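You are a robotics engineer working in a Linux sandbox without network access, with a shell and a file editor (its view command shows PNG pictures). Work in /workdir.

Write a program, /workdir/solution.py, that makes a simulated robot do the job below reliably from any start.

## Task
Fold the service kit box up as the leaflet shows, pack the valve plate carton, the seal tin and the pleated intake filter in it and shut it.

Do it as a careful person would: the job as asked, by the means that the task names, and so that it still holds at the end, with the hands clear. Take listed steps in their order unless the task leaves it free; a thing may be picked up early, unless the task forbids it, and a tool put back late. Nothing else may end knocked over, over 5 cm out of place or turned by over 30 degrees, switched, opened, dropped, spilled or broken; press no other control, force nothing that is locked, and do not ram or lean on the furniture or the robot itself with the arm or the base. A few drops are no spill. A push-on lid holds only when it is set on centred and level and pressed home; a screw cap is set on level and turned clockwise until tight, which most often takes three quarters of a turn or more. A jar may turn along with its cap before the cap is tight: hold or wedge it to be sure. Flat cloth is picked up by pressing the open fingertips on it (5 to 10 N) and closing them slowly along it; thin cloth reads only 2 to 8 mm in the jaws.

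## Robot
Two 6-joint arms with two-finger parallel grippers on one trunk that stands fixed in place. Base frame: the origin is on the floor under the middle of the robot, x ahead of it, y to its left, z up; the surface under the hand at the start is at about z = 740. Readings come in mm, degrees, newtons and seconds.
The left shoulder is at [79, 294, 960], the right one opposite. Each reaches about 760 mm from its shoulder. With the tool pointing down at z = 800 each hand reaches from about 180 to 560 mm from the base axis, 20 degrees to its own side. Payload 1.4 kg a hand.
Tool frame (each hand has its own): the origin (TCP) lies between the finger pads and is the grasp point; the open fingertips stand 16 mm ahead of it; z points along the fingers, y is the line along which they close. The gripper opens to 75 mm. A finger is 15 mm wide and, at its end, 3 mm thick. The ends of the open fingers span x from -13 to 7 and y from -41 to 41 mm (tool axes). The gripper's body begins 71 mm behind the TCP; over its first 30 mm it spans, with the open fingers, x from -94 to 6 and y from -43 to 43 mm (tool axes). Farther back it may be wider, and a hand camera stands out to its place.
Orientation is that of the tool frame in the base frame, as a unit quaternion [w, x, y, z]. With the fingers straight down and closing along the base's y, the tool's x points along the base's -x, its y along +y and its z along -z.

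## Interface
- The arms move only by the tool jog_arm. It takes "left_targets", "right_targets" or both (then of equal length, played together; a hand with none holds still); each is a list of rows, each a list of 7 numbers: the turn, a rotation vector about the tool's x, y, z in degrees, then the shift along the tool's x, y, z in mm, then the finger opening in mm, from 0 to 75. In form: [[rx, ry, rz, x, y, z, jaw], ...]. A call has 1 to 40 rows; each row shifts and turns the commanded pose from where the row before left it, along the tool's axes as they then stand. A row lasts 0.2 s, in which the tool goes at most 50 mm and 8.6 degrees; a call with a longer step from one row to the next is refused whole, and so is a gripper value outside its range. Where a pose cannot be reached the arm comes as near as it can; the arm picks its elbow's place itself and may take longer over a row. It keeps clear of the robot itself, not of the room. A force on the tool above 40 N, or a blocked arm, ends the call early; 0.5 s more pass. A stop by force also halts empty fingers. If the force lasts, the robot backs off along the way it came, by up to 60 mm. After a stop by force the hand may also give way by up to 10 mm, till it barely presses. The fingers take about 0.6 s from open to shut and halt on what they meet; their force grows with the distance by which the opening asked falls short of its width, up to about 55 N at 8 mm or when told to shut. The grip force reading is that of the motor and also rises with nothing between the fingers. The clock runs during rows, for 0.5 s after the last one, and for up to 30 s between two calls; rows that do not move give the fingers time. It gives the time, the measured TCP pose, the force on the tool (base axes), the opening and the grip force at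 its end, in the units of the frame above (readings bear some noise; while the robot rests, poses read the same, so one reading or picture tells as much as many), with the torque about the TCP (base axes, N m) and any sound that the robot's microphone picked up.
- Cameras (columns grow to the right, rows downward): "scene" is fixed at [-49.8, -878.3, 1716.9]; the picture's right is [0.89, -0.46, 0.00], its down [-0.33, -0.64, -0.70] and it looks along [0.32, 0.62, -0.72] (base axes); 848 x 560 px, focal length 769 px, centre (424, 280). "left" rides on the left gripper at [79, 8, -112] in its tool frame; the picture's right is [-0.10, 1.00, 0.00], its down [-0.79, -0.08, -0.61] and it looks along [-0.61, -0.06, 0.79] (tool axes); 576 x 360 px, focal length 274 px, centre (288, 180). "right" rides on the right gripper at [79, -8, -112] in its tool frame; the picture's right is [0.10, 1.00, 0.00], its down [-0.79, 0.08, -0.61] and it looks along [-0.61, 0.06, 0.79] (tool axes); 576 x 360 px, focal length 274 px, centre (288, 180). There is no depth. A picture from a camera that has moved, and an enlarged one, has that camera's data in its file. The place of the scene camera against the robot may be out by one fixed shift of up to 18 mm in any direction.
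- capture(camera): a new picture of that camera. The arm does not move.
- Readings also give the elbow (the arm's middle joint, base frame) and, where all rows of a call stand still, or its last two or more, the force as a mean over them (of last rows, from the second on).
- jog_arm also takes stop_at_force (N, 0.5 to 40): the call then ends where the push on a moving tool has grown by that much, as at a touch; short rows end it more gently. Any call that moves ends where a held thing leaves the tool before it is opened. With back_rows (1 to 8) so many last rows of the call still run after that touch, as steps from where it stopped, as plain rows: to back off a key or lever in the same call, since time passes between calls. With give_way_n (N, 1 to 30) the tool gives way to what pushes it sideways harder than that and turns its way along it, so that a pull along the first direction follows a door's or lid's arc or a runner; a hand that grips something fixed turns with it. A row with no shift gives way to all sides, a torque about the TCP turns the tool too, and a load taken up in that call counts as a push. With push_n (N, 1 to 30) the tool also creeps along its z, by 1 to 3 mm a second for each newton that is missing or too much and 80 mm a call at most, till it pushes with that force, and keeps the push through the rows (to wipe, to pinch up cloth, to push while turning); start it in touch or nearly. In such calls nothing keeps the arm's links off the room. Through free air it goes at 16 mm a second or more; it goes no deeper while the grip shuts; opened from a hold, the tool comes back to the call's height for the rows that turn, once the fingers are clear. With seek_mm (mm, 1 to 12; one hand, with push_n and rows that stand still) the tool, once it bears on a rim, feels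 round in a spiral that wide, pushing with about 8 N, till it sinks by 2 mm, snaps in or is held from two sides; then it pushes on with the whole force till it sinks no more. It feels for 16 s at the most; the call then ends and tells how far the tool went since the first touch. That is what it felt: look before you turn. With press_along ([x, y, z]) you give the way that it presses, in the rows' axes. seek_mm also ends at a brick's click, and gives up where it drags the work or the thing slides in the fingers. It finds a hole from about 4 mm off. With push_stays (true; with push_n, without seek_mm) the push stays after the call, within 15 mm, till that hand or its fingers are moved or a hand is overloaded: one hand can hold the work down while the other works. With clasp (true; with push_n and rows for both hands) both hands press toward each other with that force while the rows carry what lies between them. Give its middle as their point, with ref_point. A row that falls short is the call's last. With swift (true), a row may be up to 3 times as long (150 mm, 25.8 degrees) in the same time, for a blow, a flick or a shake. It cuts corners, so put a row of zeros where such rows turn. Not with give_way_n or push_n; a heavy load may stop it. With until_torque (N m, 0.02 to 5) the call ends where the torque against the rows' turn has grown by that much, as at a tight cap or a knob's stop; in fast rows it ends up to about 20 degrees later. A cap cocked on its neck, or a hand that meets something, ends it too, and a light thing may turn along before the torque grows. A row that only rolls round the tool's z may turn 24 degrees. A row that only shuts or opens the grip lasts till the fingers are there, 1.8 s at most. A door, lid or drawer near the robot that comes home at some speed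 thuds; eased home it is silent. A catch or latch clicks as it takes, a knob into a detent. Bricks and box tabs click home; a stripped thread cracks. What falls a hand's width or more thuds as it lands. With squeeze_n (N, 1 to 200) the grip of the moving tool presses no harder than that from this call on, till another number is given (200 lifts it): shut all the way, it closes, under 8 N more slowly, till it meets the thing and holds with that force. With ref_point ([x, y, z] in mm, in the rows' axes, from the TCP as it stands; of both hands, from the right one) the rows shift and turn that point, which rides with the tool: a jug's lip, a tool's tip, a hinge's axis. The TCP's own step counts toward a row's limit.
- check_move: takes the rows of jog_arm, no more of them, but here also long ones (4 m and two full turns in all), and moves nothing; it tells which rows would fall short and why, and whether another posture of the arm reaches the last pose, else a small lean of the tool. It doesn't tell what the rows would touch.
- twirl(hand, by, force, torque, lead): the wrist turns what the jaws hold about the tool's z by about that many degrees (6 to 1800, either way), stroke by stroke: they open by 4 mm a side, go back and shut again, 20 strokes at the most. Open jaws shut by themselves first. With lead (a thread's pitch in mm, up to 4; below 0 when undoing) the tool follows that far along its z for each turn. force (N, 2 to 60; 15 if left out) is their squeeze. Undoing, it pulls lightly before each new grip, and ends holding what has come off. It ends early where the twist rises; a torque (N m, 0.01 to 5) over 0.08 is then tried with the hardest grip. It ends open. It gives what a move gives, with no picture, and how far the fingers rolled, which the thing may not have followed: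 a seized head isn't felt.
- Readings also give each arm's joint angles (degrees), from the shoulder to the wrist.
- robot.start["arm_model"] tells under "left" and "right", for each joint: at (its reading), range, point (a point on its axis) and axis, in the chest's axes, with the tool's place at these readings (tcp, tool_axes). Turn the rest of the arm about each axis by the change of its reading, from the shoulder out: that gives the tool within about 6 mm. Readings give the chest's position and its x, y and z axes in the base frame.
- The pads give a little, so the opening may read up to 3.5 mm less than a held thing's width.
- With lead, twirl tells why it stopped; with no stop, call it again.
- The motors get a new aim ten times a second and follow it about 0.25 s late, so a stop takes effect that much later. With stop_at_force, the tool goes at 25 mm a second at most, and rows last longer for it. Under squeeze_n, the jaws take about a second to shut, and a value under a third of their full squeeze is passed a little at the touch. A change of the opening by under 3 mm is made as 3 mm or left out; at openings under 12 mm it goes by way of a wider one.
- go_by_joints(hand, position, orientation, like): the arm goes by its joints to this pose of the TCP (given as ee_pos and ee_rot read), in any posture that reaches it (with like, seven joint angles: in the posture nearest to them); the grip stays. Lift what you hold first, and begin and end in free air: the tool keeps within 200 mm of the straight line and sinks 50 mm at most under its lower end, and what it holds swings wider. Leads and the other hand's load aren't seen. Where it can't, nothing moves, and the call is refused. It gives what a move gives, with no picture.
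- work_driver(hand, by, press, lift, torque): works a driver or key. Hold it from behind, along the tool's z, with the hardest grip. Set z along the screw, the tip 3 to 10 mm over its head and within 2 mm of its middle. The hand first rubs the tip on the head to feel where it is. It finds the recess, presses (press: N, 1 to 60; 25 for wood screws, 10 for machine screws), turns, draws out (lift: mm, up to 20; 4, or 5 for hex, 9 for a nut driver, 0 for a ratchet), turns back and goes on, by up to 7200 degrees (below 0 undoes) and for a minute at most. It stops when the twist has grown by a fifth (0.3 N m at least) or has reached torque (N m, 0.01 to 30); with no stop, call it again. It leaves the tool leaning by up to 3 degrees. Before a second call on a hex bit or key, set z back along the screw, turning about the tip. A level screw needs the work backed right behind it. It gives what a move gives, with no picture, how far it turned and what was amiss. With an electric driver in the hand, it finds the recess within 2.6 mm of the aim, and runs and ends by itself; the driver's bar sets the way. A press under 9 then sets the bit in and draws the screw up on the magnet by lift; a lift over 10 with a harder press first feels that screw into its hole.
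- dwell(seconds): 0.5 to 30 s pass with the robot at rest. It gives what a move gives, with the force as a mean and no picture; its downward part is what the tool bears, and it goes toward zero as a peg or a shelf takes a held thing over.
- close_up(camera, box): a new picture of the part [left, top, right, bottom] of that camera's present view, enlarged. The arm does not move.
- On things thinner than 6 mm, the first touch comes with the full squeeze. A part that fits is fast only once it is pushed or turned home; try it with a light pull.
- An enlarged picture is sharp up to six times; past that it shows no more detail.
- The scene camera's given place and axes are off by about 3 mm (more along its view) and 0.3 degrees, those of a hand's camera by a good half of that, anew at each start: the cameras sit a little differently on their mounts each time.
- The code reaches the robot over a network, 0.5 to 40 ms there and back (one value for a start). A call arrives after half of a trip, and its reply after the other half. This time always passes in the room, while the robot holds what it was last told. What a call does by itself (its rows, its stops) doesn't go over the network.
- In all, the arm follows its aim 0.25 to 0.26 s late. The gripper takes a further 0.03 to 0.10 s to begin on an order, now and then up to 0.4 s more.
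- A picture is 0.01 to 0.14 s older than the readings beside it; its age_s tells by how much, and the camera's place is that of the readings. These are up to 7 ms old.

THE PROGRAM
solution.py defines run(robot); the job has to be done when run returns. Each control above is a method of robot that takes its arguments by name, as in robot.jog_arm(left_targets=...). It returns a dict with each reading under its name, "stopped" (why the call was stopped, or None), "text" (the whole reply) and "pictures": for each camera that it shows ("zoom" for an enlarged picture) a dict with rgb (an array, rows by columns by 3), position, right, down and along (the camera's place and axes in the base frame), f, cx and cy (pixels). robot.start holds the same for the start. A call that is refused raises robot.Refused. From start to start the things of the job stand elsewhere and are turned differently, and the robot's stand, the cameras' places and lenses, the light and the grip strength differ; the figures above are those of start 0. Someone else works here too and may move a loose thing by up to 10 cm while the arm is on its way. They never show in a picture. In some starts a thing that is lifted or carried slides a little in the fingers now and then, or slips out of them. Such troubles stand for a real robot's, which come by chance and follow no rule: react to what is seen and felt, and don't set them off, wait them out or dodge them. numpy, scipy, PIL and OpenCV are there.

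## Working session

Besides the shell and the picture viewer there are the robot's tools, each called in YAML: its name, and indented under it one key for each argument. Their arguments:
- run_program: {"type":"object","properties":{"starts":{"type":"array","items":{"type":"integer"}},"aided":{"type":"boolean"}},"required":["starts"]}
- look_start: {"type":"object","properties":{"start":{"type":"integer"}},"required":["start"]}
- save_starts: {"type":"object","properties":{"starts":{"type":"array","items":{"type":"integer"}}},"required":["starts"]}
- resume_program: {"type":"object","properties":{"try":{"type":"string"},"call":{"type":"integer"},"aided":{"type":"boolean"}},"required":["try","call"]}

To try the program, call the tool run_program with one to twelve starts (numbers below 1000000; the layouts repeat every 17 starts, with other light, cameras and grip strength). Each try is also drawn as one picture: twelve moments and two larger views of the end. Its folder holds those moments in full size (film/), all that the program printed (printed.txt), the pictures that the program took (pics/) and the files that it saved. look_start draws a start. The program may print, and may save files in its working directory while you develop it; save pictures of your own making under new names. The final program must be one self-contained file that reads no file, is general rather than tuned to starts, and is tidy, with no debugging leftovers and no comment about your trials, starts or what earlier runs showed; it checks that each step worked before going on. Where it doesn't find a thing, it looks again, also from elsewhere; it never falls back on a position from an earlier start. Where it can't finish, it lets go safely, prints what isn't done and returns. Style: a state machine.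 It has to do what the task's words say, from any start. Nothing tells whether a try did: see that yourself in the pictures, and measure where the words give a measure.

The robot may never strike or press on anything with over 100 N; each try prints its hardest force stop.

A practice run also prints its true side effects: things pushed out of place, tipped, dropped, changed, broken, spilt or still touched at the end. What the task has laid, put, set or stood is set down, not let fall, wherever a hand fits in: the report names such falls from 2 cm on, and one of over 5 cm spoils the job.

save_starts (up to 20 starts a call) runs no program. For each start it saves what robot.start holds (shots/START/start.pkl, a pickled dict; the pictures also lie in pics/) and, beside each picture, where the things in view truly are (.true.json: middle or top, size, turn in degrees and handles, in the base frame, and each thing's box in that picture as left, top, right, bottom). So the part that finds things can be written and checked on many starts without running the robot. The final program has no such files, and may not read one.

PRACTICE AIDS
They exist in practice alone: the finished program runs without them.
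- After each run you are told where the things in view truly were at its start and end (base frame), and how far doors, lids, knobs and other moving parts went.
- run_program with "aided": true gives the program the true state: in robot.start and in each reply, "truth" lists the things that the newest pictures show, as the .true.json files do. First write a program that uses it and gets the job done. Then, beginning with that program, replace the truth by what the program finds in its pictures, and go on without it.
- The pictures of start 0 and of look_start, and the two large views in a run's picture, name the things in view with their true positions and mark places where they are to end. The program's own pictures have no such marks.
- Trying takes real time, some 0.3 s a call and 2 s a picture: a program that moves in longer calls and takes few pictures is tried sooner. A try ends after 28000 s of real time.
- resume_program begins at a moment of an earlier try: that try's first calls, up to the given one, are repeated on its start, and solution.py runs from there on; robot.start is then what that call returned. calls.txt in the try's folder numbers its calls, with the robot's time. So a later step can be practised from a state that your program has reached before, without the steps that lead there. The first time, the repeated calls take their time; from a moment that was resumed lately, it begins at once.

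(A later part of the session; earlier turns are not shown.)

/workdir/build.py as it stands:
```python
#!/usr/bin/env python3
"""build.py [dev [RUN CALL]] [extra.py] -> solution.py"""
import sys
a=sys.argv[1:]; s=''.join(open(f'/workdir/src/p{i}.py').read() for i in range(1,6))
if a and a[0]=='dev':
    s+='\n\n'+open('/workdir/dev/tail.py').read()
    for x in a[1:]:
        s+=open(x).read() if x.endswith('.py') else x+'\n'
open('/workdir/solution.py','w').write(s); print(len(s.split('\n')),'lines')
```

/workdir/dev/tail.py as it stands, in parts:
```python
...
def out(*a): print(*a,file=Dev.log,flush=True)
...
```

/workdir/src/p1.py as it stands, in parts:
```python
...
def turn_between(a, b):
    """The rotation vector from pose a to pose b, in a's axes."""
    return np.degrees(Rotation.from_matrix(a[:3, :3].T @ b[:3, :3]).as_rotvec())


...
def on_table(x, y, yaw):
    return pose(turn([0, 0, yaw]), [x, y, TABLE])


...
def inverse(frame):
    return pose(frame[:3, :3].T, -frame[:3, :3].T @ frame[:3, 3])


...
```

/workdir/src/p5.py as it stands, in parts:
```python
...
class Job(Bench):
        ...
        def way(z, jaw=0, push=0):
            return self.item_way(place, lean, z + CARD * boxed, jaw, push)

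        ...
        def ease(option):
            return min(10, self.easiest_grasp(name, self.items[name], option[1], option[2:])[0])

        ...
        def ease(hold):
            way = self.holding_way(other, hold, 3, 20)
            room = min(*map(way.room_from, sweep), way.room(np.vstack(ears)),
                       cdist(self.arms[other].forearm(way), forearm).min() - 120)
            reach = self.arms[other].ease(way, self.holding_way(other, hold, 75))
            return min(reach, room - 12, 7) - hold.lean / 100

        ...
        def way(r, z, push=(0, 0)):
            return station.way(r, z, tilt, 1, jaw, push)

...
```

run_program:
  starts: [46,48,43,44,47,49,50,53]
  aided: true

```text
start 46: the program ran to its end; ended at 939 s after 552 calls; force stops 0; side effects: none; picture: runs/108_start46/film.png
truly, at the start (base frame, mm): service kit box middle [389.0, 83.0, 741.0], turned 180.0 degrees; valve plate carton middle [466.0, -392.0, 749.0], turned -173.0 degrees; service kit box inside top [389.0, 81.0, 743.0], turned 180.0 degrees; seal tin middle [345.0, 322.0, 750.0], turned 12.0 degrees; pleated intake filter middle [435.0, 335.0, 751.0], turned 116.0 degrees; service kit box right back ear middle [279.0, -12.0, 741.0], turned to 0.0 degrees (shut 90.0, open 0.0); service kit box wall top middle [390.0, 206.0, 741.0], turned to -0.0 degrees (shut 90.0, open 0.0); service kit box inner wall middle [390.0, 233.0, 741.0], turned to 0.0 degrees (shut 90.0, open 0.0); service kit box front wall middle [390.0, 178.0, 741.0], turned to -0.0 degrees (shut 90.0, open 0.0); service kit box right front ear middle [279.0, 181.0, 741.0], turned to -0.0 degrees (shut 90.0, open 0.0); service kit box right lid wing middle [288.0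, -106.0, 741.0], turned to 0.0 degrees (shut 90.0, open 0.0); service kit box right side middle [279.0, 83.0, 741.0], turned to 0.0 degrees (shut 90.0, open 0.0); service kit box back wall middle [389.0, -13.0, 741.0], turned to -0.0 degrees (shut 90.0, open 0.0); service kit box lid middle [389.0, -104.0, 741.0], turned to -0.0 degrees (shut 90.0, open 0.0); service kit box left front ear middle [500.0, 180.0, 741.0], turned to -0.0 degrees (shut 90.0, open 0.0); service kit box lid flap middle [388.0, -190.0, 741.0], turned to 0.0 degrees (shut 90.0, open 0.0)
truly, at the end (base frame, mm): service kit box middle [396.0, -24.0, 741.0], turned 176.0 degrees; service kit box back wall middle [392.0, -97.0, 766.0], turned to 87.4 degrees (shut 90.0, open 0.0); service kit box wall top middle [401.0, 44.0, 790.0], turned to 89.9 degrees (shut 90.0, open 0.0); service kit box front wall middle [401.0, 48.0, 766.0], turned to 89.4 degrees (shut 90.0, open 0.0); service kit box lid flap middle [400.0, 36.0, 772.0], turned to 87.7 degrees (shut 90.0, open 0.0); service kit box lid middle [396.0, -31.0, 790.0], turned to 91.8 degrees (shut 90.0, open 0.0); service kit box right lid wing middle [318.0, -23.0, 773.0], turned to 100.9 degrees (shut 90.0, open 0.0); service kit box right side middle [310.0, -18.0, 766.0], turned to 89.2 degrees (shut 90.0, open 0.0); service kit box left side middle [483.0, -30.0, 766.0], turned to 89.2 degrees (shut 90.0, open 0.0)
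truly, parts that move: service kit box right back ear turns from 90 (shut) to 0 (open) degrees: 0 at the start, -7.8 to 155 on the way, 89.4 at the end; service kit box wall top turns from 90 (shut) to 0 (open) degrees: -0 at the start, -0 to 113 on the way, 89.9 at the end; service kit box inner wall turns from 90 (shut) to 0 (open) degrees: 0 at the start, 0 to 107.2 on the way, 89.3 at the end; service kit box front wall turns from 90 (shut) to 0 (open) degrees: -0 at the start, -0 to 90.6 on the way, 89.4 at the end; service kit box right front ear turns from 90 (shut) to 0 (open) degrees: -0 at the start, -7.9 to 137.7 on the way, 89.6 at the end; service kit box right lid wing turns from 90 (shut) to 0 (open) degrees: 0 at the start, 0 to 172 on the way, 100.9 at the end; service kit box right side turns from 90 (shut) to 0 (open) degrees: 0 at the start, 0 to 138.3 on the way, 89.2 at the end; service kit box back wall turns from 90 (shut) to 0 (open) degrees: -0 at the start, -0.9 to 90.6 on the way, 87.4 at the end
end: calls 552 clock 939.0 states 28

start 48: the program ran to its end; ended at 958 s after 557 calls; force stops 0; side effects: none; picture: runs/108_start48/film.png
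truly, at the start (base frame, mm): service kit box middle [420.0, -27.0, 741.0], turned -153.0 degrees; valve plate carton middle [523.0, -523.0, 749.0], turned -40.0 degrees; service kit box inside top [421.0, -28.0, 743.0], turned -153.0 degrees; seal tin middle [357.0, 250.0, 750.0], turned -17.0 degrees; pleated intake filter middle [434.0, 339.0, 751.0], turned 108.0 degrees; service kit box right side middle [321.0, -76.0, 741.0], turned to 0.0 degrees (shut 90.0, open 0.0); service kit box right back ear middle [364.0, -161.0, 741.0], turned to 0.0 degrees (shut 90.0, open 0.0); service kit box right front ear middle [278.0, 11.0, 741.0], turned to -0.0 degrees (shut 90.0, open 0.0); service kit box back wall middle [463.0, -112.0, 741.0], turned to -0.0 degrees (shut 90.0, open 0.0); service kit box right lid wing middle [415.0, -241.0, 741.0], turned to 0.0 degrees (shut 90.0, open 0.0); service kit box inner wall middle [353.0, 108.0, 741.0], turned to 0.0 degrees (shut 90.0, open 0.0); service kit box wall top middle [365.0, 84.0, 741.0], turned to -0.0 degrees (shut 90.0, open 0.0); service kit box front wall middle [377.0, 59.0, 741.0], turned to -0.0 degrees (shut 90.0, open 0.0); service kit box lid middle [503.0, -193.0, 741.0], turned to -0.0 degrees (shut 90.0, open 0.0); service kit box left side middle [519.0, 23.0, 741.0], turned to 0.0 degrees (shut 90.0, open 0.0); service kit box left back ear middle [561.0, -62.0, 741.0], turned to 0.0 degrees (shut 90.0, open 0.0)
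truly, at the end (base frame, mm): service kit box middle [399.0, -24.0, 741.0], turned -179.0 degrees; service kit box inside top [399.0, -26.0, 743.0], turned -179.0 degrees; service kit box back wall middle [400.0, -96.0, 766.0], turned to 89.8 degrees (shut 90.0, open 0.0); service kit box right lid wing middle [321.0, -29.0, 768.0], turned to 101.0 degrees (shut 90.0, open 0.0); service kit box right side middle [312.0, -26.0, 766.0], turned to 89.5 degrees (shut 90.0, open 0.0); service kit box wall top middle [398.0, 44.0, 790.0], turned to 81.7 degrees (shut 90.0, open 0.0); service kit box lid middle [399.0, -29.0, 786.0], turned to 93.0 degrees (shut 90.0, open 0.0); service kit box front wall middle [398.0, 48.0, 766.0], turned to 89.5 degrees (shut 90.0, open 0.0); service kit box inner wall middle [398.0, 41.0, 767.0], turned to 97.3 degrees (shut 90.0, open 0.0); service kit box left side middle [486.0, -22.0, 766.0], turned to 89.5 degrees (shut 90.0, open 0.0)
truly, parts that move: service kit box right side turns from 90 (shut) to 0 (open) degrees: 0 at the start, 0 to 139.8 on the way, 89.5 at the end; service kit box right back ear turns from 90 (shut) to 0 (open) degrees: 0 at the start, -10.9 to 155.1 on the way, 89.6 at the end; service kit box right front ear turns from 90 (shut) to 0 (open) degrees: -0 at the start, -10.9 to 138.2 on the way, 89.6 at the end; service kit box back wall turns from 90 (shut) to 0 (open) degrees: -0 at the start, -1.2 to 90.5 on the way, 89.8 at the end; service kit box right lid wing turns from 90 (shut) to 0 (open) degrees: 0 at the start, 0 to 172 on the way, 101 at the end; service kit box inner wall turns from 90 (shut) to 0 (open) degrees: 0 at the start, 0 to 109 on the way, 97.3 at the end; service kit box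 wall top turns from 90 (shut) to 0 (open) degrees: -0 at the start, -0 to 111.8 on the way, 81.7 at the end; service kit box front wall turns from 90 (shut) to 0 (open) degrees: -0 at the start, -0 to 90.5 on the way, 89.5 at the end
pack carton failed: stopped in row 3 (right hand): the held thing left the tool; the commanded pose is now the measured one
end: calls 557 clock 958.1 states 28

start 43: the program ran to its end; ended at 979 s after 572 calls; force stops 1, the hardest at 40 N; side effects: none; picture: runs/108_start43/film.png
truly, at the start (base frame, mm): service kit box middle [318.0, -4.0, 741.0], turned 164.0 degrees; valve plate carton middle [433.0, -431.0, 749.0], turned -84.0 degrees; service kit box inside top [317.0, -6.0, 743.0], turned 164.0 degrees; seal tin middle [223.0, 225.0, 750.0], turned 145.0 degrees; pleated intake filter middle [423.0, 209.0, 751.0], turned -81.0 degrees; service kit box front wall middle [344.0, 88.0, 741.0], turned to -0.0 degrees (shut 90.0, open 0.0); service kit box wall top middle [352.0, 114.0, 741.0], turned to -0.0 degrees (shut 90.0, open 0.0); service kit box left lid wing middle [362.0, -214.0, 741.0], turned to 0.0 degrees (shut 90.0, open 0.0); service kit box left back ear middle [398.0, -126.0, 741.0], turned to 0.0 degrees (shut 90.0, open 0.0); service kit box inner wall middle [359.0, 140.0, 741.0], turned to 0.0 degrees (shut 90.0, open 0.0); service kit box right front ear middle [239.0, 120.0, 741.0], turned to -0.0 degrees (shut 90.0, open 0.0); service kit box lid middle [267.0, -183.0, 741.0], turned to 0.0 degrees (shut 90.0, open 0.0); service kit box back wall middle [292.0, -96.0, 741.0], turned to -0.0 degrees (shut 90.0, open 0.0); service kit box right side middle [212.0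, 26.0, 741.0], turned to 0.0 degrees (shut 90.0, open 0.0); service kit box left front ear middle [451.0, 59.0, 741.0], turned to -0.0 degrees (shut 90.0, open 0.0); service kit box left side middle [424.0, -35.0, 741.0], turned to 0.0 degrees (shut 90.0, open 0.0)
truly, at the end (base frame, mm): service kit box middle [391.0, -27.0, 741.0], turned 177.0 degrees; service kit box right back ear middle [328.0, -92.0, 766.0], turned to 89.4 degrees (shut 90.0, open 0.0); service kit box back wall middle [388.0, -99.0, 766.0], turned to 87.6 degrees (shut 90.0, open 0.0); service kit box wall top middle [395.0, 42.0, 790.0], turned to 85.8 degrees (shut 90.0, open 0.0); service kit box right lid wing middle [313.0, -28.0, 768.0], turned to 100.7 degrees (shut 90.0, open 0.0); service kit box lid middle [391.0, -34.0, 786.0], turned to 95.2 degrees (shut 90.0, open 0.0); service kit box right side middle [305.0, -23.0, 766.0], turned to 89.7 degrees (shut 90.0, open 0.0); service kit box front wall middle [395.0, 45.0, 766.0], turned to 89.4 degrees (shut 90.0, open 0.0); service kit box inner wall middle [394.0, 38.0, 766.0], turned to 93.3 degrees (shut 90.0, open 0.0); service kit box lid flap middle [394.0, 33.0, 763.0], turned to 84.4 degrees (shut 90.0, open 0.0); service kit box left side middle [478.0, -31.0, 766.0], turned to 89.7 degrees (shut 90.0, open 0.0)
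truly, parts that move: service kit box front wall turns from 90 (shut) to 0 (open) degrees: -0 at the start, -0 to 90.6 on the way, 89.4 at the end; service kit box wall top turns from 90 (shut) to 0 (open) degrees: -0 at the start, -0 to 112.1 on the way, 85.8 at the end; service kit box left lid wing turns from 90 (shut) to 0 (open) degrees: 0 at the start, 0 to 163.1 on the way, 95.6 at the end; service kit box left back ear turns from 90 (shut) to 0 (open) degrees: 0 at the start, -2.4 to 154.6 on the way, 89.4 at the end; service kit box inner wall turns from 90 (shut) to 0 (open) degrees: 0 at the start, 0 to 109.8 on the way, 93.3 at the end; service kit box right front ear turns from 90 (shut) to 0 (open) degrees: -0 at the start, -8.7 to 137.5 on the way, 89.6 at the end; service kit box lid turns from 90 (shut) to 0 (open) degrees: 0 at the start, -0.6 to 95.3 on the way, 95.2 at the end; service kit box back wall turns from 90 (shut) to 0 (open) degrees: -0 at the start, -1.6 to 90.5 on the way, 87.6 at the end
end: calls 572 clock 979.3 states 28

start 44: the program ran to its end; ended at 964 s after 538 calls; force stops 0; side effects: none; picture: runs/108_start44/film.png
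truly, at the start (base frame, mm): service kit box middle [280.0, -128.0, 741.0], turned -179.0 degrees; valve plate carton middle [223.0, -487.0, 749.0], turned 178.0 degrees; service kit box inside top [281.0, -129.0, 743.0], turned -179.0 degrees; seal tin middle [355.0, 180.0, 750.0], turned 101.0 degrees; pleated intake filter middle [445.0, 178.0, 751.0], turned -106.0 degrees; service kit box back wall middle [282.0, -223.0, 741.0], turned to -0.0 degrees (shut 90.0, open 0.0); service kit box lid middle [283.0, -314.0, 741.0], turned to -0.0 degrees (shut 90.0, open 0.0); service kit box left back ear middle [392.0, -221.0, 741.0], turned to 0.0 degrees (shut 90.0, open 0.0); service kit box left lid wing middle [383.0, -315.0, 741.0], turned to 0.0 degrees (shut 90.0, open 0.0); service kit box inner wall middle [279.0, 23.0, 741.0], turned to 0.0 degrees (shut 90.0, open 0.0); service kit box wall top middle [279.0, -4.0, 741.0], turned to -0.0 degrees (shut 90.0, open 0.0); service kit box right back ear middle [171.0, -224.0, 741.0], turned to 0.0 degrees (shut 90.0, open 0.0); service kit box right lid wing middle [183.0, -318.0, 741.0], turned to 0.0 degrees (shut 90.0, open 0.0); service kit box front wall middle [279.0, -32.0, 741.0], turned to -0.0 degrees (shut 90.0, open 0.0); service kit box lid flap middle [284.0, -400.0, 741.0], turned to 0.0 degrees (shut 90.0, open 0.0); service kit box left side middle [391.0, -126.0, 741.0], turned to 0.0 degrees (shut 90.0, open 0.0)
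truly, at the end (base frame, mm): service kit box inside top [390.0, -35.0, 743.0], turned 174.0 degrees; service kit box back wall middle [383.0, -105.0, 766.0], turned to 87.6 degrees (shut 90.0, open 0.0); service kit box lid middle [390.0, -40.0, 786.0], turned to 95.3 degrees (shut 90.0, open 0.0); service kit box right lid wing middle [312.0, -30.0, 768.0], turned to 99.9 degrees (shut 90.0, open 0.0); service kit box right side middle [304.0, -25.0, 766.0], turned to 89.7 degrees (shut 90.0, open 0.0); service kit box wall top middle [397.0, 35.0, 790.0], turned to 88.9 degrees (shut 90.0, open 0.0); service kit box front wall middle [398.0, 38.0, 766.0], turned to 89.4 degrees (shut 90.0, open 0.0); service kit box inner wall middle [397.0, 31.0, 766.0], turned to 90.2 degrees (shut 90.0, open 0.0); service kit box lid flap middle [396.0, 27.0, 763.0], turned to 84.4 degrees (shut 90.0, open 0.0); service kit box left side middle [477.0, -42.0, 766.0], turned to 89.7 degrees (shut 90.0, open 0.0)
truly, parts that move: service kit box back wall turns from 90 (shut) to 0 (open) degrees: -0 at the start, -0.9 to 90.5 on the way, 87.6 at the end; service kit box lid turns from 90 (shut) to 0 (open) degrees: -0 at the start, -0.5 to 95.3 on the way, 95.3 at the end; service kit box left back ear turns from 90 (shut) to 0 (open) degrees: 0 at the start, -4 to 153.9 on the way, 89.5 at the end; service kit box left lid wing turns from 90 (shut) to 0 (open) degrees: 0 at the start, 0 to 163.3 on the way, 94.3 at the end; service kit box inner wall turns from 90 (shut) to 0 (open) degrees: 0 at the start, 0 to 107.5 on the way, 90.2 at the end; service kit box wall top turns from 90 (shut) to 0 (open) degrees: -0 at the start, -0 to 111.9 on the way, 88.9 at the end;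 service kit box right back ear turns from 90 (shut) to 0 (open) degrees: 0 at the start, -7.4 to 155.5 on the way, 89.5 at the end; service kit box right lid wing turns from 90 (shut) to 0 (open) degrees: 0 at the start, 0 to 172 on the way, 99.9 at the end
end: calls 538 clock 963.8 states 28

start 47: the program ran to its end; ended at 1016 s after 586 calls; force stops 0; side effects: none; picture: runs/108_start47/film.png
truly, at the start (base frame, mm): service kit box middle [315.0, -67.0, 741.0], turned -6.0 degrees; valve plate carton middle [510.0, -363.0, 749.0], turned -6.0 degrees; service kit box inside top [315.0, -66.0, 743.0], turned -6.0 degrees; seal tin middle [539.0, 183.0, 750.0], turned -40.0 degrees; pleated intake filter middle [357.0, 286.0, 751.0], turned 142.0 degrees; service kit box wall top middle [302.0, -190.0, 741.0], turned to -0.0 degrees (shut 90.0, open 0.0); service kit box front wall middle [305.0, -163.0, 741.0], turned to -0.0 degrees (shut 90.0, open 0.0); service kit box inner wall middle [299.0, -217.0, 741.0], turned to 0.0 degrees (shut 90.0, open 0.0); service kit box right front ear middle [414.0, -176.0, 741.0], turned to -0.0 degrees (shut 90.0, open 0.0); service kit box lid middle [336.0, 118.0, 741.0], turned to 0.0 degrees (shut 90.0, open 0.0); service kit box left lid wing middle [236.0, 132.0, 741.0], turned to 0.0 degrees (shut 90.0, open 0.0); service kit box right side middle [425.0, -79.0, 741.0], turned to 0.0 degrees (shut 90.0, open 0.0); service kit box lid flap middle [345.0, 203.0, 741.0], turned to 0.0 degrees (shut 90.0, open 0.0); service kit box back wall middle [326.0, 28.0, 741.0], turned to -0.0 degrees (shut 90.0, open 0.0); service kit box left front ear middle [195.0, -152.0, 741.0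], turned to -0.0 degrees (shut 90.0, open 0.0); service kit box left back ear middle [216.0, 39.0, 741.0], turned to 0.0 degrees (shut 90.0, open 0.0)
truly, at the end (base frame, mm): service kit box middle [392.0, 25.0, 741.0], turned 5.0 degrees; valve plate carton middle [358.0, 21.0, 752.0], turned 94.0 degrees; service kit box inside top [392.0, 27.0, 743.0], turned 5.0 degrees; seal tin middle [424.0, 60.0, 753.0], turned -118.0 degrees; pleated intake filter middle [430.0, 0.0, 754.0], turned 60.0 degrees; service kit box back wall middle [386.0, 98.0, 766.0], turned to 87.4 degrees (shut 90.0, open 0.0); service kit box right back ear middle [446.0, 98.0, 766.0], turned to 89.4 degrees (shut 90.0, open 0.0); service kit box lid middle [392.0, 32.0, 790.0], turned to 92.3 degrees (shut 90.0, open 0.0); service kit box wall top middle [398.0, -43.0, 789.0], turned to 94.0 degrees (shut 90.0, open 0.0); service kit box left lid wing middle [313.0, 23.0, 772.0], turned to 99.1 degrees (shut 90.0, open 0.0); service kit box front wall middle [398.0, -46.0, 766.0], turned to 89.4 degrees (shut 90.0, open 0.0); service kit box left side middle [306.0, 18.0, 766.0], turned to 89.7 degrees (shut 90.0, open 0.0); service kit box inner wall middle [397.0, -39.0, 765.0], turned to 85.2 degrees (shut 90.0, open 0.0); service kit box lid flap middle [397.0, -35.0, 771.0], turned to 87.2 degrees (shut 90.0, open 0.0); service kit box right lid wing middle [471.0, 36.0, 772.0], turned to 97.8 degrees (shut 90.0, open 0.0); service kit box right side middle [478.0, 32.0, 766.0], turned to 89.7 degrees (shut 90.0, open 0.0)
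truly, parts that move: service kit box wall top turns from 90 (shut) to 0 (open) degrees: -0 at the start, -0 to 110.6 on the way, 94 at the end; service kit box front wall turns from 90 (shut) to 0 (open) degrees: -0 at the start, -0 to 90.6 on the way, 89.4 at the end; service kit box inner wall turns from 90 (shut) to 0 (open) degrees: 0 at the start, 0 to 108.8 on the way, 85.2 at the end; service kit box right front ear turns from 90 (shut) to 0 (open) degrees: -0 at the start, -1.8 to 137.8 on the way, 89.6 at the end; service kit box lid turns from 90 (shut) to 0 (open) degrees: 0 at the start, -0.5 to 92.3 on the way, 92.3 at the end; service kit box left lid wing turns from 90 (shut) to 0 (open) degrees: 0 at the start, 0 to 171.6 on the way, 99.1 at the end; service kit box right side turns from 90 (shut) to 0 (open) degrees: 0 at the start, 0 to 135.2 on the way, 89.7 at the end; service kit box lid flap turns from 90 (shut) to 0 (open) degrees: 0 at the start, 0 to 112.8 on the way, 87.2 at the end
move_aside tin failed: stopped in row 7 (left hand): the held thing left the tool; the commanded pose is now the measured one
end: calls 586 clock 1015.7 states 29

start 49: the program ran to its end; ended at 911 s after 544 calls; force stops 1, the hardest at 40 N; side effects: none; picture: runs/108_start49/film.png
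truly, at the start (base frame, mm): service kit box middle [455.0, 34.0, 741.0], turned 154.0 degrees; valve plate carton middle [340.0, -411.0, 749.0], turned -173.0 degrees; service kit box inside top [455.0, 33.0, 743.0], turned 154.0 degrees; seal tin middle [301.0, 337.0, 750.0], turned -147.0 degrees; pleated intake filter middle [536.0, 376.0, 751.0], turned -46.0 degrees; service kit box right front ear middle [398.0, 170.0, 741.0], turned to -0.0 degrees (shut 90.0, open 0.0); service kit box right side middle [355.0, 82.0, 741.0], turned to 0.0 degrees (shut 90.0, open 0.0); service kit box right lid wing middle [283.0, -93.0, 741.0], turned to 0.0 degrees (shut 90.0, open 0.0); service kit box front wall middle [497.0, 120.0, 741.0], turned to -0.0 degrees (shut 90.0, open 0.0); service kit box wall top middle [509.0, 145.0, 741.0], turned to -0.0 degrees (shut 90.0, open 0.0); service kit box inner wall middle [520.0, 169.0, 741.0], turned to 0.0 degrees (shut 90.0, open 0.0); service kit box right back ear middle [314.0, -4.0, 741.0], turned to 0.0 degrees (shut 90.0, open 0.0); service kit box lid middle [375.0, -134.0, 741.0], turned to 0.0 degrees (shut 90.0, open 0.0); service kit box lid flap middle [337.0, -211.0, 741.0], turned to 0.0 degrees (shut 90.0, open 0.0); service kit box back wall middle [414.0, -52.0, 741.0], turned to -0.0 degrees (shut 90.0, open 0.0); service kit box left lid wing middle [464.0, -180.0, 741.0], turned to 0.0 degrees (shut 90.0, open 0.0)
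truly, at the end (base frame, mm): service kit box middle [401.0, -8.0, 741.0], turned -179.0 degrees; service kit box right back ear middle [342.0, -78.0, 766.0], turned to 89.4 degrees (shut 90.0, open 0.0); service kit box back wall middle [402.0, -81.0, 766.0], turned to 87.4 degrees (shut 90.0, open 0.0); service kit box right lid wing middle [322.0, -14.0, 772.0], turned to 100.7 degrees (shut 90.0, open 0.0); service kit box lid middle [401.0, -15.0, 789.0], turned to 92.6 degrees (shut 90.0, open 0.0); service kit box wall top middle [399.0, 61.0, 790.0], turned to 90.5 degrees (shut 90.0, open 0.0); service kit box right side middle [314.0, -10.0, 766.0], turned to 89.3 degrees (shut 90.0, open 0.0); service kit box front wall middle [399.0, 64.0, 766.0], turned to 89.4 degrees (shut 90.0, open 0.0); service kit box inner wall middle [399.0, 57.0, 766.0], turned to 88.6 degrees (shut 90.0, open 0.0); service kit box lid flap middle [399.0, 52.0, 770.0], turned to 87.0 degrees (shut 90.0, open 0.0); service kit box left side middle [487.0, -6.0, 766.0], turned to 89.3 degrees (shut 90.0, open 0.0)
truly, parts that move: service kit box right front ear turns from 90 (shut) to 0 (open) degrees: -0 at the start, -9.4 to 137.8 on the way, 89.6 at the end; service kit box right side turns from 90 (shut) to 0 (open) degrees: 0 at the start, 0 to 139.1 on the way, 89.3 at the end; service kit box right lid wing turns from 90 (shut) to 0 (open) degrees: 0 at the start, 0 to 172 on the way, 100.7 at the end; service kit box front wall turns from 90 (shut) to 0 (open) degrees: -0 at the start, -0 to 90.5 on the way, 89.4 at the end; service kit box wall top turns from 90 (shut) to 0 (open) degrees: -0 at the start, -0 to 110.5 on the way, 90.5 at the end; service kit box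 inner wall turns from 90 (shut) to 0 (open) degrees: 0 at the start, 0 to 105.9 on the way, 88.6 at the end; service kit box right back ear turns from 90 (shut) to 0 (open) degrees: 0 at the start, -9.4 to 154.9 on the way, 89.4 at the end; service kit box lid turns from 90 (shut) to 0 (open) degrees: 0 at the start, -0.1 to 92.6 on the way, 92.6 at the end
end: calls 544 clock 911.0 states 27

start 50: the program ran to its end; ended at 957 s after 551 calls; force stops 1, the hardest at 40 N; side effects: none; picture: runs/108_start50/film.png
truly, at the start (base frame, mm): service kit box middle [459.0, -34.0, 741.0], turned -178.0 degrees; valve plate carton middle [540.0, -422.0, 749.0], turned 66.0 degrees; service kit box inside top [459.0, -36.0, 743.0], turned -178.0 degrees; seal tin middle [525.0, 221.0, 750.0], turned 13.0 degrees; pleated intake filter middle [608.0, 147.0, 751.0], turned 64.0 degrees; service kit box right back ear middle [353.0, -134.0, 741.0], turned to 0.0 degrees (shut 90.0, open 0.0); service kit box right front ear middle [344.0, 58.0, 741.0], turned to -0.0 degrees (shut 90.0, open 0.0); service kit box right lid wing middle [367.0, -227.0, 741.0], turned to 0.0 degrees (shut 90.0, open 0.0); service kit box back wall middle [463.0, -130.0, 741.0], turned to -0.0 degrees (shut 90.0, open 0.0); service kit box right side middle [348.0, -39.0, 741.0], turned to 0.0 degrees (shut 90.0, open 0.0); service kit box lid middle [467.0, -220.0, 741.0], turned to -0.0 degrees (shut 90.0, open 0.0); service kit box wall top middle [454.0, 89.0, 741.0], turned to -0.0 degrees (shut 90.0, open 0.0); service kit box inner wall middle [452.0, 116.0, 741.0], turned to 0.0 degrees (shut 90.0, open 0.0); service kit box front wall middle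 [455.0, 62.0, 741.0], turned to -0.0 degrees (shut 90.0, open 0.0); service kit box lid flap middle [471.0, -306.0, 741.0], turned to 0.0 degrees (shut 90.0, open 0.0); service kit box left back ear middle [573.0, -124.0, 741.0], turned to 0.0 degrees (shut 90.0, open 0.0)
truly, at the end (base frame, mm): service kit box middle [394.0, -24.0, 741.0], turned 178.0 degrees; service kit box inside top [394.0, -26.0, 743.0], turned 178.0 degrees; service kit box back wall middle [392.0, -97.0, 766.0], turned to 88.2 degrees (shut 90.0, open 0.0); service kit box wall top middle [396.0, 44.0, 790.0], turned to 81.2 degrees (shut 90.0, open 0.0); service kit box front wall middle [396.0, 48.0, 766.0], turned to 89.5 degrees (shut 90.0, open 0.0); service kit box right lid wing middle [315.0, -27.0, 768.0], turned to 100.4 degrees (shut 90.0, open 0.0); service kit box lid middle [394.0, -31.0, 786.0], turned to 94.6 degrees (shut 90.0, open 0.0); service kit box inner wall middle [396.0, 40.0, 767.0], turned to 97.9 degrees (shut 90.0, open 0.0); service kit box right side middle [307.0, -22.0, 766.0], turned to 89.6 degrees (shut 90.0, open 0.0); service kit box lid flap middle [395.0, 36.0, 763.0], turned to 85.2 degrees (shut 90.0, open 0.0); service kit box left side middle [480.0, -27.0, 766.0], turned to 89.6 degrees (shut 90.0, open 0.0)
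truly, parts that move: service kit box right back ear turns from 90 (shut) to 0 (open) degrees: 0 at the start, -10.2 to 154.7 on the way, 89.5 at the end; service kit box right front ear turns from 90 (shut) to 0 (open) degrees: -0 at the start, -10.2 to 137.5 on the way, 89.6 at the end; service kit box right lid wing turns from 90 (shut) to 0 (open) degrees: 0 at the start, 0 to 172 on the way, 100.4 at the end; service kit box back wall turns from 90 (shut) to 0 (open) degrees: -0 at the start, -2.1 to 90.5 on the way, 88.2 at the end; service kit box right side turns from 90 (shut) to 0 (open) degrees: 0 at the start, 0 to 139.4 on the way, 89.6 at the end; service kit box lid turns from 90 (shut) to 0 (open) degrees: -0 at the start, -0.5 to 94.6 on the way, 94.6 at the end; service kit box wall top turns from 90 (shut) to 0 (open) degrees: -0 at the start, -0 to 108.3 on the way, 81.2 at the end; service kit box inner wall turns from 90 (shut) to 0 (open) degrees: 0 at the start, 0 to 106.3 on the way, 97.9 at the end
end: calls 551 clock 957.1 states 28

start 53: the program ran to its end; ended at 945 s after 536 calls; force stops 0; side effects: none; picture: runs/108_start53/film.png
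truly, at the start (base frame, mm): service kit box middle [328.0, 17.0, 741.0], turned -162.0 degrees; valve plate carton middle [322.0, -381.0, 749.0], turned 70.0 degrees; service kit box inside top [328.0, 15.0, 743.0], turned -162.0 degrees; seal tin middle [227.0, 267.0, 750.0], turned 28.0 degrees; pleated intake filter middle [412.0, 248.0, 751.0], turned 58.0 degrees; service kit box left front ear middle [403.0, 144.0, 741.0], turned to -0.0 degrees (shut 90.0, open 0.0); service kit box inner wall middle [282.0, 160.0, 741.0], turned to 0.0 degrees (shut 90.0, open 0.0); service kit box wall top middle [290.0, 134.0, 741.0], turned to -0.0 degrees (shut 90.0, open 0.0); service kit box front wall middle [298.0, 108.0, 741.0], turned to -0.0 degrees (shut 90.0, open 0.0); service kit box right back ear middle [252.0, -108.0, 741.0], turned to 0.0 degrees (shut 90.0, open 0.0); service kit box right side middle [222.0, -17.0, 741.0], turned to 0.0 degrees (shut 90.0, open 0.0); service kit box left side middle [433.0, 51.0, 741.0], turned to 0.0 degrees (shut 90.0, open 0.0); service kit box back wall middle [357.0, -74.0, 741.0], turned to -0.0 degrees (shut 90.0, open 0.0); service kit box right lid wing middle [291.0, -194.0, 741.0], turned to 0.0 degrees (shut 90.0, open 0.0); service kit box lid middle [385.0, -160.0, 741.0], turned to -0.0 degrees (shut 90.0, open 0.0); service kit box right front ear middle [193.0, 76.0, 741.0], turned to -0.0 degrees (shut 90.0, open 0.0)
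truly, at the end (base frame, mm): service kit box middle [399.0, -25.0, 741.0], turned 176.0 degrees; valve plate carton middle [364.0, -26.0, 752.0], turned 86.0 degrees; service kit box inside top [399.0, -27.0, 743.0], turned 176.0 degrees; seal tin middle [169.0, 216.0, 750.0], turned 31.0 degrees; pleated intake filter middle [430.0, 266.0, 751.0], turned 68.0 degrees; service kit box lid flap middle [383.0, -254.0, 849.0], turned to 62.8 degrees (shut 90.0, open 0.0); service kit box right lid wing middle [309.0, -185.0, 815.0], turned to 99.9 degrees (shut 90.0, open 0.0); service kit box lid middle [387.0, -197.0, 798.0], turned to -0.3 degrees (shut 90.0, open 0.0); service kit box left lid wing middle [468.0, -196.0, 815.0], turned to 96.0 degrees (shut 90.0, open 0.0); service kit box back wall middle [393.0, -118.0, 753.0], turned to 29.4 degrees (shut 90.0, open 0.0); service kit box right back ear middle [335.0, -90.0, 766.0], turned to 88.8 degrees (shut 90.0, open 0.0); service kit box left back ear middle [454.0, -98.0, 766.0], turned to 88.7 degrees (shut 90.0, open 0.0); service kit box wall top middle [404.0, 43.0, 790.0], turned to 82.1 degrees (shut 90.0, open 0.0); service kit box right side middle [313.0, -19.0, 766.0], turned to 89.0 degrees (shut 90.0, open 0.0); service kit box front wall middle [404.0, 46.0, 766.0], turned to 89.4 degrees (shut 90.0, open 0.0); service kit box inner wall middle [404.0, 39.0, 767.0], turned to 96.9 degrees (shut 90.0, open 0.0)
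truly, parts that move: service kit box left front ear turns from 90 (shut) to 0 (open) degrees: -0 at the start, -2.4 to 137.6 on the way, 89.6 at the end; service kit box inner wall turns from 90 (shut) to 0 (open) degrees: 0 at the start, 0 to 109 on the way, 96.9 at the end; service kit box wall top turns from 90 (shut) to 0 (open) degrees: -0 at the start, -0 to 111.4 on the way, 82.1 at the end; service kit box front wall turns from 90 (shut) to 0 (open) degrees: -0 at the start, -0 to 90.5 on the way, 89.4 at the end; service kit box right back ear turns from 90 (shut) to 0 (open) degrees: 0 at the start, -7.9 to 154.7 on the way, 88.8 at the end; service kit box right side turns from 90 (shut) to 0 (open) degrees: 0 at the start, 0 to 138.3 on the way, 89 at the end; service kit box left side turns from 90 (shut) to 0 (open) degrees: 0 at the start, 0 to 135.6 on the way, 89 at the end; service kit box back wall turns from 90 (shut) to 0 (open) degrees: -0 at the start, -1 to 68.7 on the way, 29.4 at the end
pack carton failed: stopped in row 5 (right hand): the held thing left the tool; the commanded pose is now the measured one
move_aside tin failed: left hand out of reach, approached as far as the arm can: row 12 (row 12: the arm would meet the robot's body; short by 4.0 mm and 8.0 degrees)
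move_aside tin failed: left hand out of reach, approached as far as the arm can: row 3 (row 3: the arm would meet the robot's body; short by 4.0 mm and 5.0 degrees)
move_aside tin failed: left hand out of reach, approached as far as the arm can: row 3 (row 3: the arm would meet the robot's body; short by 3.0 mm and 4.0 degrees)
move_aside tin failed: left hand out of reach, approached as far as the arm can: row 4 (row 4: the arm would meet the robot's body; short by 1.0 mm and 7.0 degrees)
move_aside tin failed: left hand out of reach, approached as far as the arm can: row 3 (row 3: the arm would meet the robot's body; short by 1.0 mm and 6.0 degrees)
end: calls 536 clock 945.4 states 31
```

```bash
cd /workdir; sed -n '/move_aside tin/,$p' runs/108_start53/log.txt | grep -v "survey\|look\|park" | cut -c1-170 | head -36; grep -B3 -A3 "held thing left" runs/108_start{47,48,53}/log.txt -h | grep -B3 -A2 "TROUBLE.*held" | cut -c1-150; for s in 46 48 43 44 47 49 50 53; do grep -c "^== .* seat" runs/108_start$s/log.txt; done | xargs
```

```text
== 510 t=873 move_aside tin items [('tin', '225,262,0'), ('filter', '429,264,0')]
 512 sight:1316 l[166,-252,70] e[0,1,0] g75 | tin=169,216,750,0
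  TEXT 514 left hand out of reach, : row 12 (row 12: the arm would meet the robot's body; short by 4.0 mm and 8.0 degrees)
 514 sight:1316 l[237,-257,74] e[0,0,0] g75 |
TROUBLE 514 left hand out of reach, approached as far as the arm can: row 12 (row 12: the arm would meet the robot's body; short by 4.0 mm and 8.0 degrees)
  TEXT 515 left hand out of reach, : row 1 (row 1: the arm would meet the robot's body; short by 10.0 mm and 2.0 degrees)
 515 withdraw:1270 l[236,-257,74] e[0,0,0] g75 |
  TEXT 516 left hand out of reach, : row 1 (row 1: the arm would meet the robot's body; short by 9.0 mm and 3.0 degrees)
 516 withdraw:1270 l[236,-257,74] e[0,0,0] g75 |
  TEXT 517 left hand out of reach, : row 1 (row 1: the arm would meet the robot's body; short by 6.0 mm and 2.0 degrees)
== 517 t=914 move_aside tin items [('tin', '163,216,0'), ('filter', '429,264,0')]
  TEXT 518 left hand out of reach, : row 3 (row 3: the arm would meet the robot's body; short by 4.0 mm and 5.0 degrees)
 518 sight:1316 l[234,-259,74] e[0,0,0] g75 |
TROUBLE 518 left hand out of reach, approached as far as the arm can: row 3 (row 3: the arm would meet the robot's body; short by 4.0 mm and 5.0 degrees)
  TEXT 519 left hand out of reach, : row 1 (row 1: the arm would meet the robot's body; short by 9.0 mm and 2.0 degrees)
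 519 withdraw:1270 l[234,-259,74] e[0,0,0] g75 |
  TEXT 520 left hand out of reach, : row 1 (row 1: the arm would meet the robot's body; short by 9.0 mm and 2.0 degrees)
 520 withdraw:1270 l[234,-259,74] e[0,0,0] g75 |
  TEXT 521 left hand out of reach, : row 1 (row 1: the arm would meet the robot's body; short by 6.0 mm and 2.0 degrees)
== 521 t=921 move_aside tin items [('tin', '163,216,0'), ('filter', '429,264,0')]
  TEXT 522 left hand out of reach, : row 3 (row 3: the arm would meet the robot's body; short by 3.0 mm and 4.0 degrees)
 522 sight:1316 l[233,-261,75] e[0,0,0] g75 |
TROUBLE 522 left hand out of reach, approached as far as the arm can: row 3 (row 3: the arm would meet the robot's body; short by 3.0 mm and 4.0 degrees)
  TEXT 523 left hand out of reach, : row 1 (row 1: the arm would meet the robot's body; short by 8.0 mm and 3.0 degrees)
 523 withdraw:1270 l[233,-261,75] e[0,0,0] g75 |
  TEXT 524 left hand out of reach, : row 1 (row 1: the arm would meet the robot's body; short by 7.0 mm and 3.0 degrees)
 524 withdraw:1270 l[233,-261,75] e[0,0,0] g75 |
  TEXT 525 left hand out of reach, : row 1 (row 1: the arm would meet the robot's body; short by 6.0 mm and 2.0 degrees)
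== 525 t=927 move_aside tin items [('tin', '163,216,0'), ('filter', '429,264,0')]
  TEXT 526 left hand out of reach, : row 4 (row 4: the arm would meet the robot's body; short by 1.0 mm and 7.0 degrees)
 526 sight:1316 l[232,-261,76] e[0,0,0] g75 |
TROUBLE 526 left hand out of reach, approached as far as the arm can: row 4 (row 4: the arm would meet the robot's body; short by 1.0 mm and 7.0 degrees)
  TEXT 527 left hand out of reach, : row 1 (row 1: the arm would meet the robot's body; short by 4.0 mm and 4.0 degrees)
 527 withdraw:1270 l[232,-261,76] e[0,0,0] g75 |
  TEXT 528 left hand out of reach, : row 1 (row 1: the arm would meet the robot's body; short by 4.0 mm and 3.0 degrees)
 528 withdraw:1270 l[232,-261,76] e[0,0,0] g75 |
 18 pick:1349 l[187,268,64] e[7,0,1] g52 | tin=533,180,807,1
  TEXT 19 stopped in row 7 (left hand): the held thing left the tool
 19 set_down:1360 l[174,401,66] e[0,0,0] g31 | tin=533,267,750,0
TROUBLE 19 stopped in row 7 (left hand): the held thing left the tool; the commanded pose is now the measured one
 20 withdraw:1270 l[174,401,66] e[0,0,-1] g52 |
 21 park:1040 l[-67,441,173] e[1,0,3] g75 |
--
 449 pick:1346 grip r[-111,504,6] e[0,-2,2] g58 |
  TEXT 450 stopped in row 3 (right hand): the held thing left the tool
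 450 pick:1349 r[-105,500,67] e[0,0,0] g39 | carton=516,-520,749,0
TROUBLE 450 stopped in row 3 (right hand): the held thing left the tool; the commanded pose is now the measured one
 451 withdraw:1270 r[-105,500,68] e[0,1,1] g59 |
 452 park:1040 r[104,353,173] e[-2,2,3] g75 |
--
 473 pick:1349 r[51,379,62] e[-4,2,-1] g58 | carton=331,-398,810,2
  TEXT 474 stopped in row 5 (right hand): the held thing left the tool
 474 pack:1403 r[29,341,149] e[0,0,0] g30 | carton=324,-388,749,0
TROUBLE 474 stopped in row 5 (right hand): the held thing left the tool; the commanded pose is now the measured one
 475 withdraw:1270 r[28,340,148] e[-1,-1,-1] g50 |
 476 park:1040 r[75,352,168] e[1,-3,-2] g75 |
0 0 0 0 0 0 0 0
```

```bash
cd /workdir && cat > /tmp/x.py <<'E'
def EXTRA(s):
    arm=s.arms['left']; first=True
    def row(a,b,jaw): return np.r_[turn_between(a,b),(inverse(a)@b)[:3,3],jaw].tolist()
    for jaw in (75,0):
      for yaw,lean in ((180,0),(180,-25),(180,-35),(180,-45),(150,-35),(120,-35),(90,0)):
        o=f'jaw {jaw} yaw {yaw} lean {lean}:'
        for z in (4,14,24,45,65,85,110,140):
            W=[s.way([0,0,z],(lean,0),(1,0),frame=on_table(x,220,yaw)) for x in [300]+list(range(250,90,-5))]
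            T=[arm.command]+[w.tool for w in W]
            t=s.rig.robot.check_move(left_targets=[row(a,b,jaw) for a,b in zip(T,T[1:])])['text']
            if first: out(t); first=False
            m=re.search(r'rows? (\d+)',t)
            mine=next((250-5*i for i,w in enumerate(W[1:]) if arm.ease(w)<0),0)
            o+=f' z{z}:{255-5*(int(m[1])-1) if m and "short" in t else 0}({mine})'
        out(o)
E
python build.py dev /tmp/x.py
```

```text
1997 lines
```

run_program:
  starts: [53]
  aided: true

```text
start 53: the program ran to its end; ended at 11 s after 112 calls; force stops 0; side effects: none; picture: runs/109_start53/film.png
truly, at the start (base frame, mm): service kit box middle [328.0, 17.0, 741.0], turned -162.0 degrees; valve plate carton middle [322.0, -381.0, 749.0], turned 70.0 degrees; service kit box inside top [328.0, 15.0, 743.0], turned -162.0 degrees; seal tin middle [227.0, 267.0, 750.0], turned 28.0 degrees; pleated intake filter middle [412.0, 248.0, 751.0], turned 58.0 degrees; service kit box left front ear middle [403.0, 144.0, 741.0], turned to -0.0 degrees (shut 90.0, open 0.0); service kit box inner wall middle [282.0, 160.0, 741.0], turned to 0.0 degrees (shut 90.0, open 0.0); service kit box wall top middle [290.0, 134.0, 741.0], turned to -0.0 degrees (shut 90.0, open 0.0); service kit box front wall middle [298.0, 108.0, 741.0], turned to -0.0 degrees (shut 90.0, open 0.0); service kit box right back ear middle [252.0, -108.0, 741.0], turned to 0.0 degrees (shut 90.0, open 0.0); service kit box right side middle [222.0, -17.0, 741.0], turned to 0.0 degrees (shut 90.0, open 0.0); service kit box left side middle [433.0, 51.0, 741.0], turned to 0.0 degrees (shut 90.0, open 0.0); service kit box back wall middle [357.0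, -74.0, 741.0], turned to -0.0 degrees (shut 90.0, open 0.0); service kit box right lid wing middle [291.0, -194.0, 741.0], turned to 0.0 degrees (shut 90.0, open 0.0); service kit box lid middle [385.0, -160.0, 741.0], turned to -0.0 degrees (shut 90.0, open 0.0); service kit box right front ear middle [193.0, 76.0, 741.0], turned to -0.0 degrees (shut 90.0, open 0.0)
truly, at the end (base frame, mm): service kit box middle [328.0, 17.0, 741.0], turned -162.0 degrees; valve plate carton middle [322.0, -381.0, 749.0], turned 70.0 degrees; service kit box inside top [328.0, 15.0, 743.0], turned -162.0 degrees; seal tin middle [227.0, 267.0, 750.0], turned 28.0 degrees; pleated intake filter middle [412.0, 248.0, 751.0], turned 58.0 degrees; service kit box left front ear middle [403.0, 144.0, 741.0], turned to -0.0 degrees (shut 90.0, open 0.0); service kit box inner wall middle [282.0, 160.0, 741.0], turned to 0.0 degrees (shut 90.0, open 0.0); service kit box wall top middle [290.0, 134.0, 741.0], turned to -0.0 degrees (shut 90.0, open 0.0); service kit box front wall middle [298.0, 108.0, 741.0], turned to -0.0 degrees (shut 90.0, open 0.0); service kit box right back ear middle [252.0, -108.0, 741.0], turned to 0.0 degrees (shut 90.0, open 0.0); service kit box right side middle [222.0, -17.0, 741.0], turned to 0.0 degrees (shut 90.0, open 0.0); service kit box left side middle [433.0, 51.0, 741.0], turned to 0.0 degrees (shut 90.0, open 0.0); service kit box back wall middle [357.0, -74.0, 741.0], turned to -0.0 degrees (shut 90.0, open 0.0); service kit box right lid wing middle [291.0, -194.0, 741.0], turned to 0.0 degrees (shut 90.0, open 0.0); service kit box lid middle [385.0, -160.0, 741.0], turned to -0.0 degrees (shut 90.0, open 0.0); service kit box right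 front ear middle [193.0, 76.0, 741.0], turned to -0.0 degrees (shut 90.0, open 0.0)
truly, parts that move: service kit box left front ear turns from 90 (shut) to 0 (open) degrees: -0 at the start, -0 to -0 on the way, -0 at the end; service kit box inner wall turns from 90 (shut) to 0 (open) degrees: 0 at the start, 0 to 0 on the way, 0 at the end; service kit box wall top turns from 90 (shut) to 0 (open) degrees: -0 at the start, -0 to -0 on the way, -0 at the end; service kit box front wall turns from 90 (shut) to 0 (open) degrees: -0 at the start, -0 to -0 on the way, -0 at the end; service kit box right back ear turns from 90 (shut) to 0 (open) degrees: 0 at the start, 0 to 0 on the way, 0 at the end; service kit box right side turns from 90 (shut) to 0 (open) degrees: 0 at the start, 0 to 0 on the way, 0 at the end; service kit box left side turns from 90 (shut) to 0 (open) degrees: 0 at the start, 0 to 0 on the way, 0 at the end; service kit box back wall turns from 90 (shut) to 0 (open) degrees: -0 at the start, -0 to -0 on the way, -0 at the end
end: calls 112 clock 0.0 states 0
```

```bash
cd /workdir && cut -c1-400 runs/109_start53/log.txt
```

```text
left hand would fall short: row 14, 15, 16, 17, 18, 19, 20, 21, 22, 23, 24, 25, 26, 27, 28, 29, 30, 31, 32, 33 (row 14: the arm would meet the robot's body; short by 7.0 mm and 0.0 degrees; no clear posture reaches the last pose from here)
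jaw 75 yaw 180 lean 0: z4:190(250) z14:185(250) z24:175(250) z45:165(0) z65:165(0) z85:165(0) z110:165(0) z140:125(0)
jaw 75 yaw 180 lean -25: z4:140(195) z14:145(0) z24:150(0) z45:160(0) z65:165(0) z85:165(0) z110:165(0) z140:100(0)
jaw 75 yaw 180 lean -35: z4:130(165) z14:140(0) z24:145(0) z45:160(0) z65:165(0) z85:165(0) z110:165(0) z140:255(0)
jaw 75 yaw 180 lean -45: z4:115(145) z14:125(125) z24:135(0) z45:160(0) z65:160(0) z85:255(0) z110:255(0) z140:255(250)
jaw 75 yaw 150 lean -35: z4:160(165) z14:165(120) z24:170(125) z45:180(125) z65:185(125) z85:185(120) z110:185(0) z140:255(0)
jaw 75 yaw 120 lean -35: z4:195(170) z14:195(180) z24:195(190) z45:195(190) z65:195(190) z85:195(180) z110:195(0) z140:110(0)
jaw 75 yaw 90 lean 0: z4:225(245) z14:225(245) z24:225(245) z45:225(0) z65:215(0) z85:205(0) z110:200(0) z140:130(0)
jaw 0 yaw 180 lean 0: z4:190(250) z14:185(250) z24:175(250) z45:165(0) z65:165(0) z85:165(0) z110:165(0) z140:125(0)
jaw 0 yaw 180 lean -25: z4:140(195) z14:145(0) z24:150(0) z45:160(0) z65:165(0) z85:165(0) z110:165(0) z140:100(0)
jaw 0 yaw 180 lean -35: z4:130(165) z14:140(0) z24:145(0) z45:160(0) z65:165(0) z85:165(0) z110:165(0) z140:255(0)
jaw 0 yaw 180 lean -45: z4:115(145) z14:125(125) z24:135(0) z45:160(0) z65:160(0) z85:255(0) z110:255(0) z140:255(250)
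jaw 0 yaw 150 lean -35: z4:160(165) z14:165(120) z24:170(125) z45:180(125) z65:185(125) z85:185(120) z110:185(0) z140:255(0)
jaw 0 yaw 120 lean -35: z4:195(170) z14:195(180) z24:195(190) z45:195(190) z65:195(190) z85:195(180) z110:195(0) z140:110(0)
jaw 0 yaw 90 lean 0: z4:225(245) z14:225(245) z24:225(245) z45:225(0) z65:215(0) z85:205(0) z110:200(0) z140:130(0)
END 112 0.0 {'front': 0, 'top': 0, 'inner': 0, 'back': 0, 'lid': 0, 'side+': 0, 'side-': 0, 'fe+': 0, 'fe-': 0, 'be+': 0, 'wing+': 0}
```

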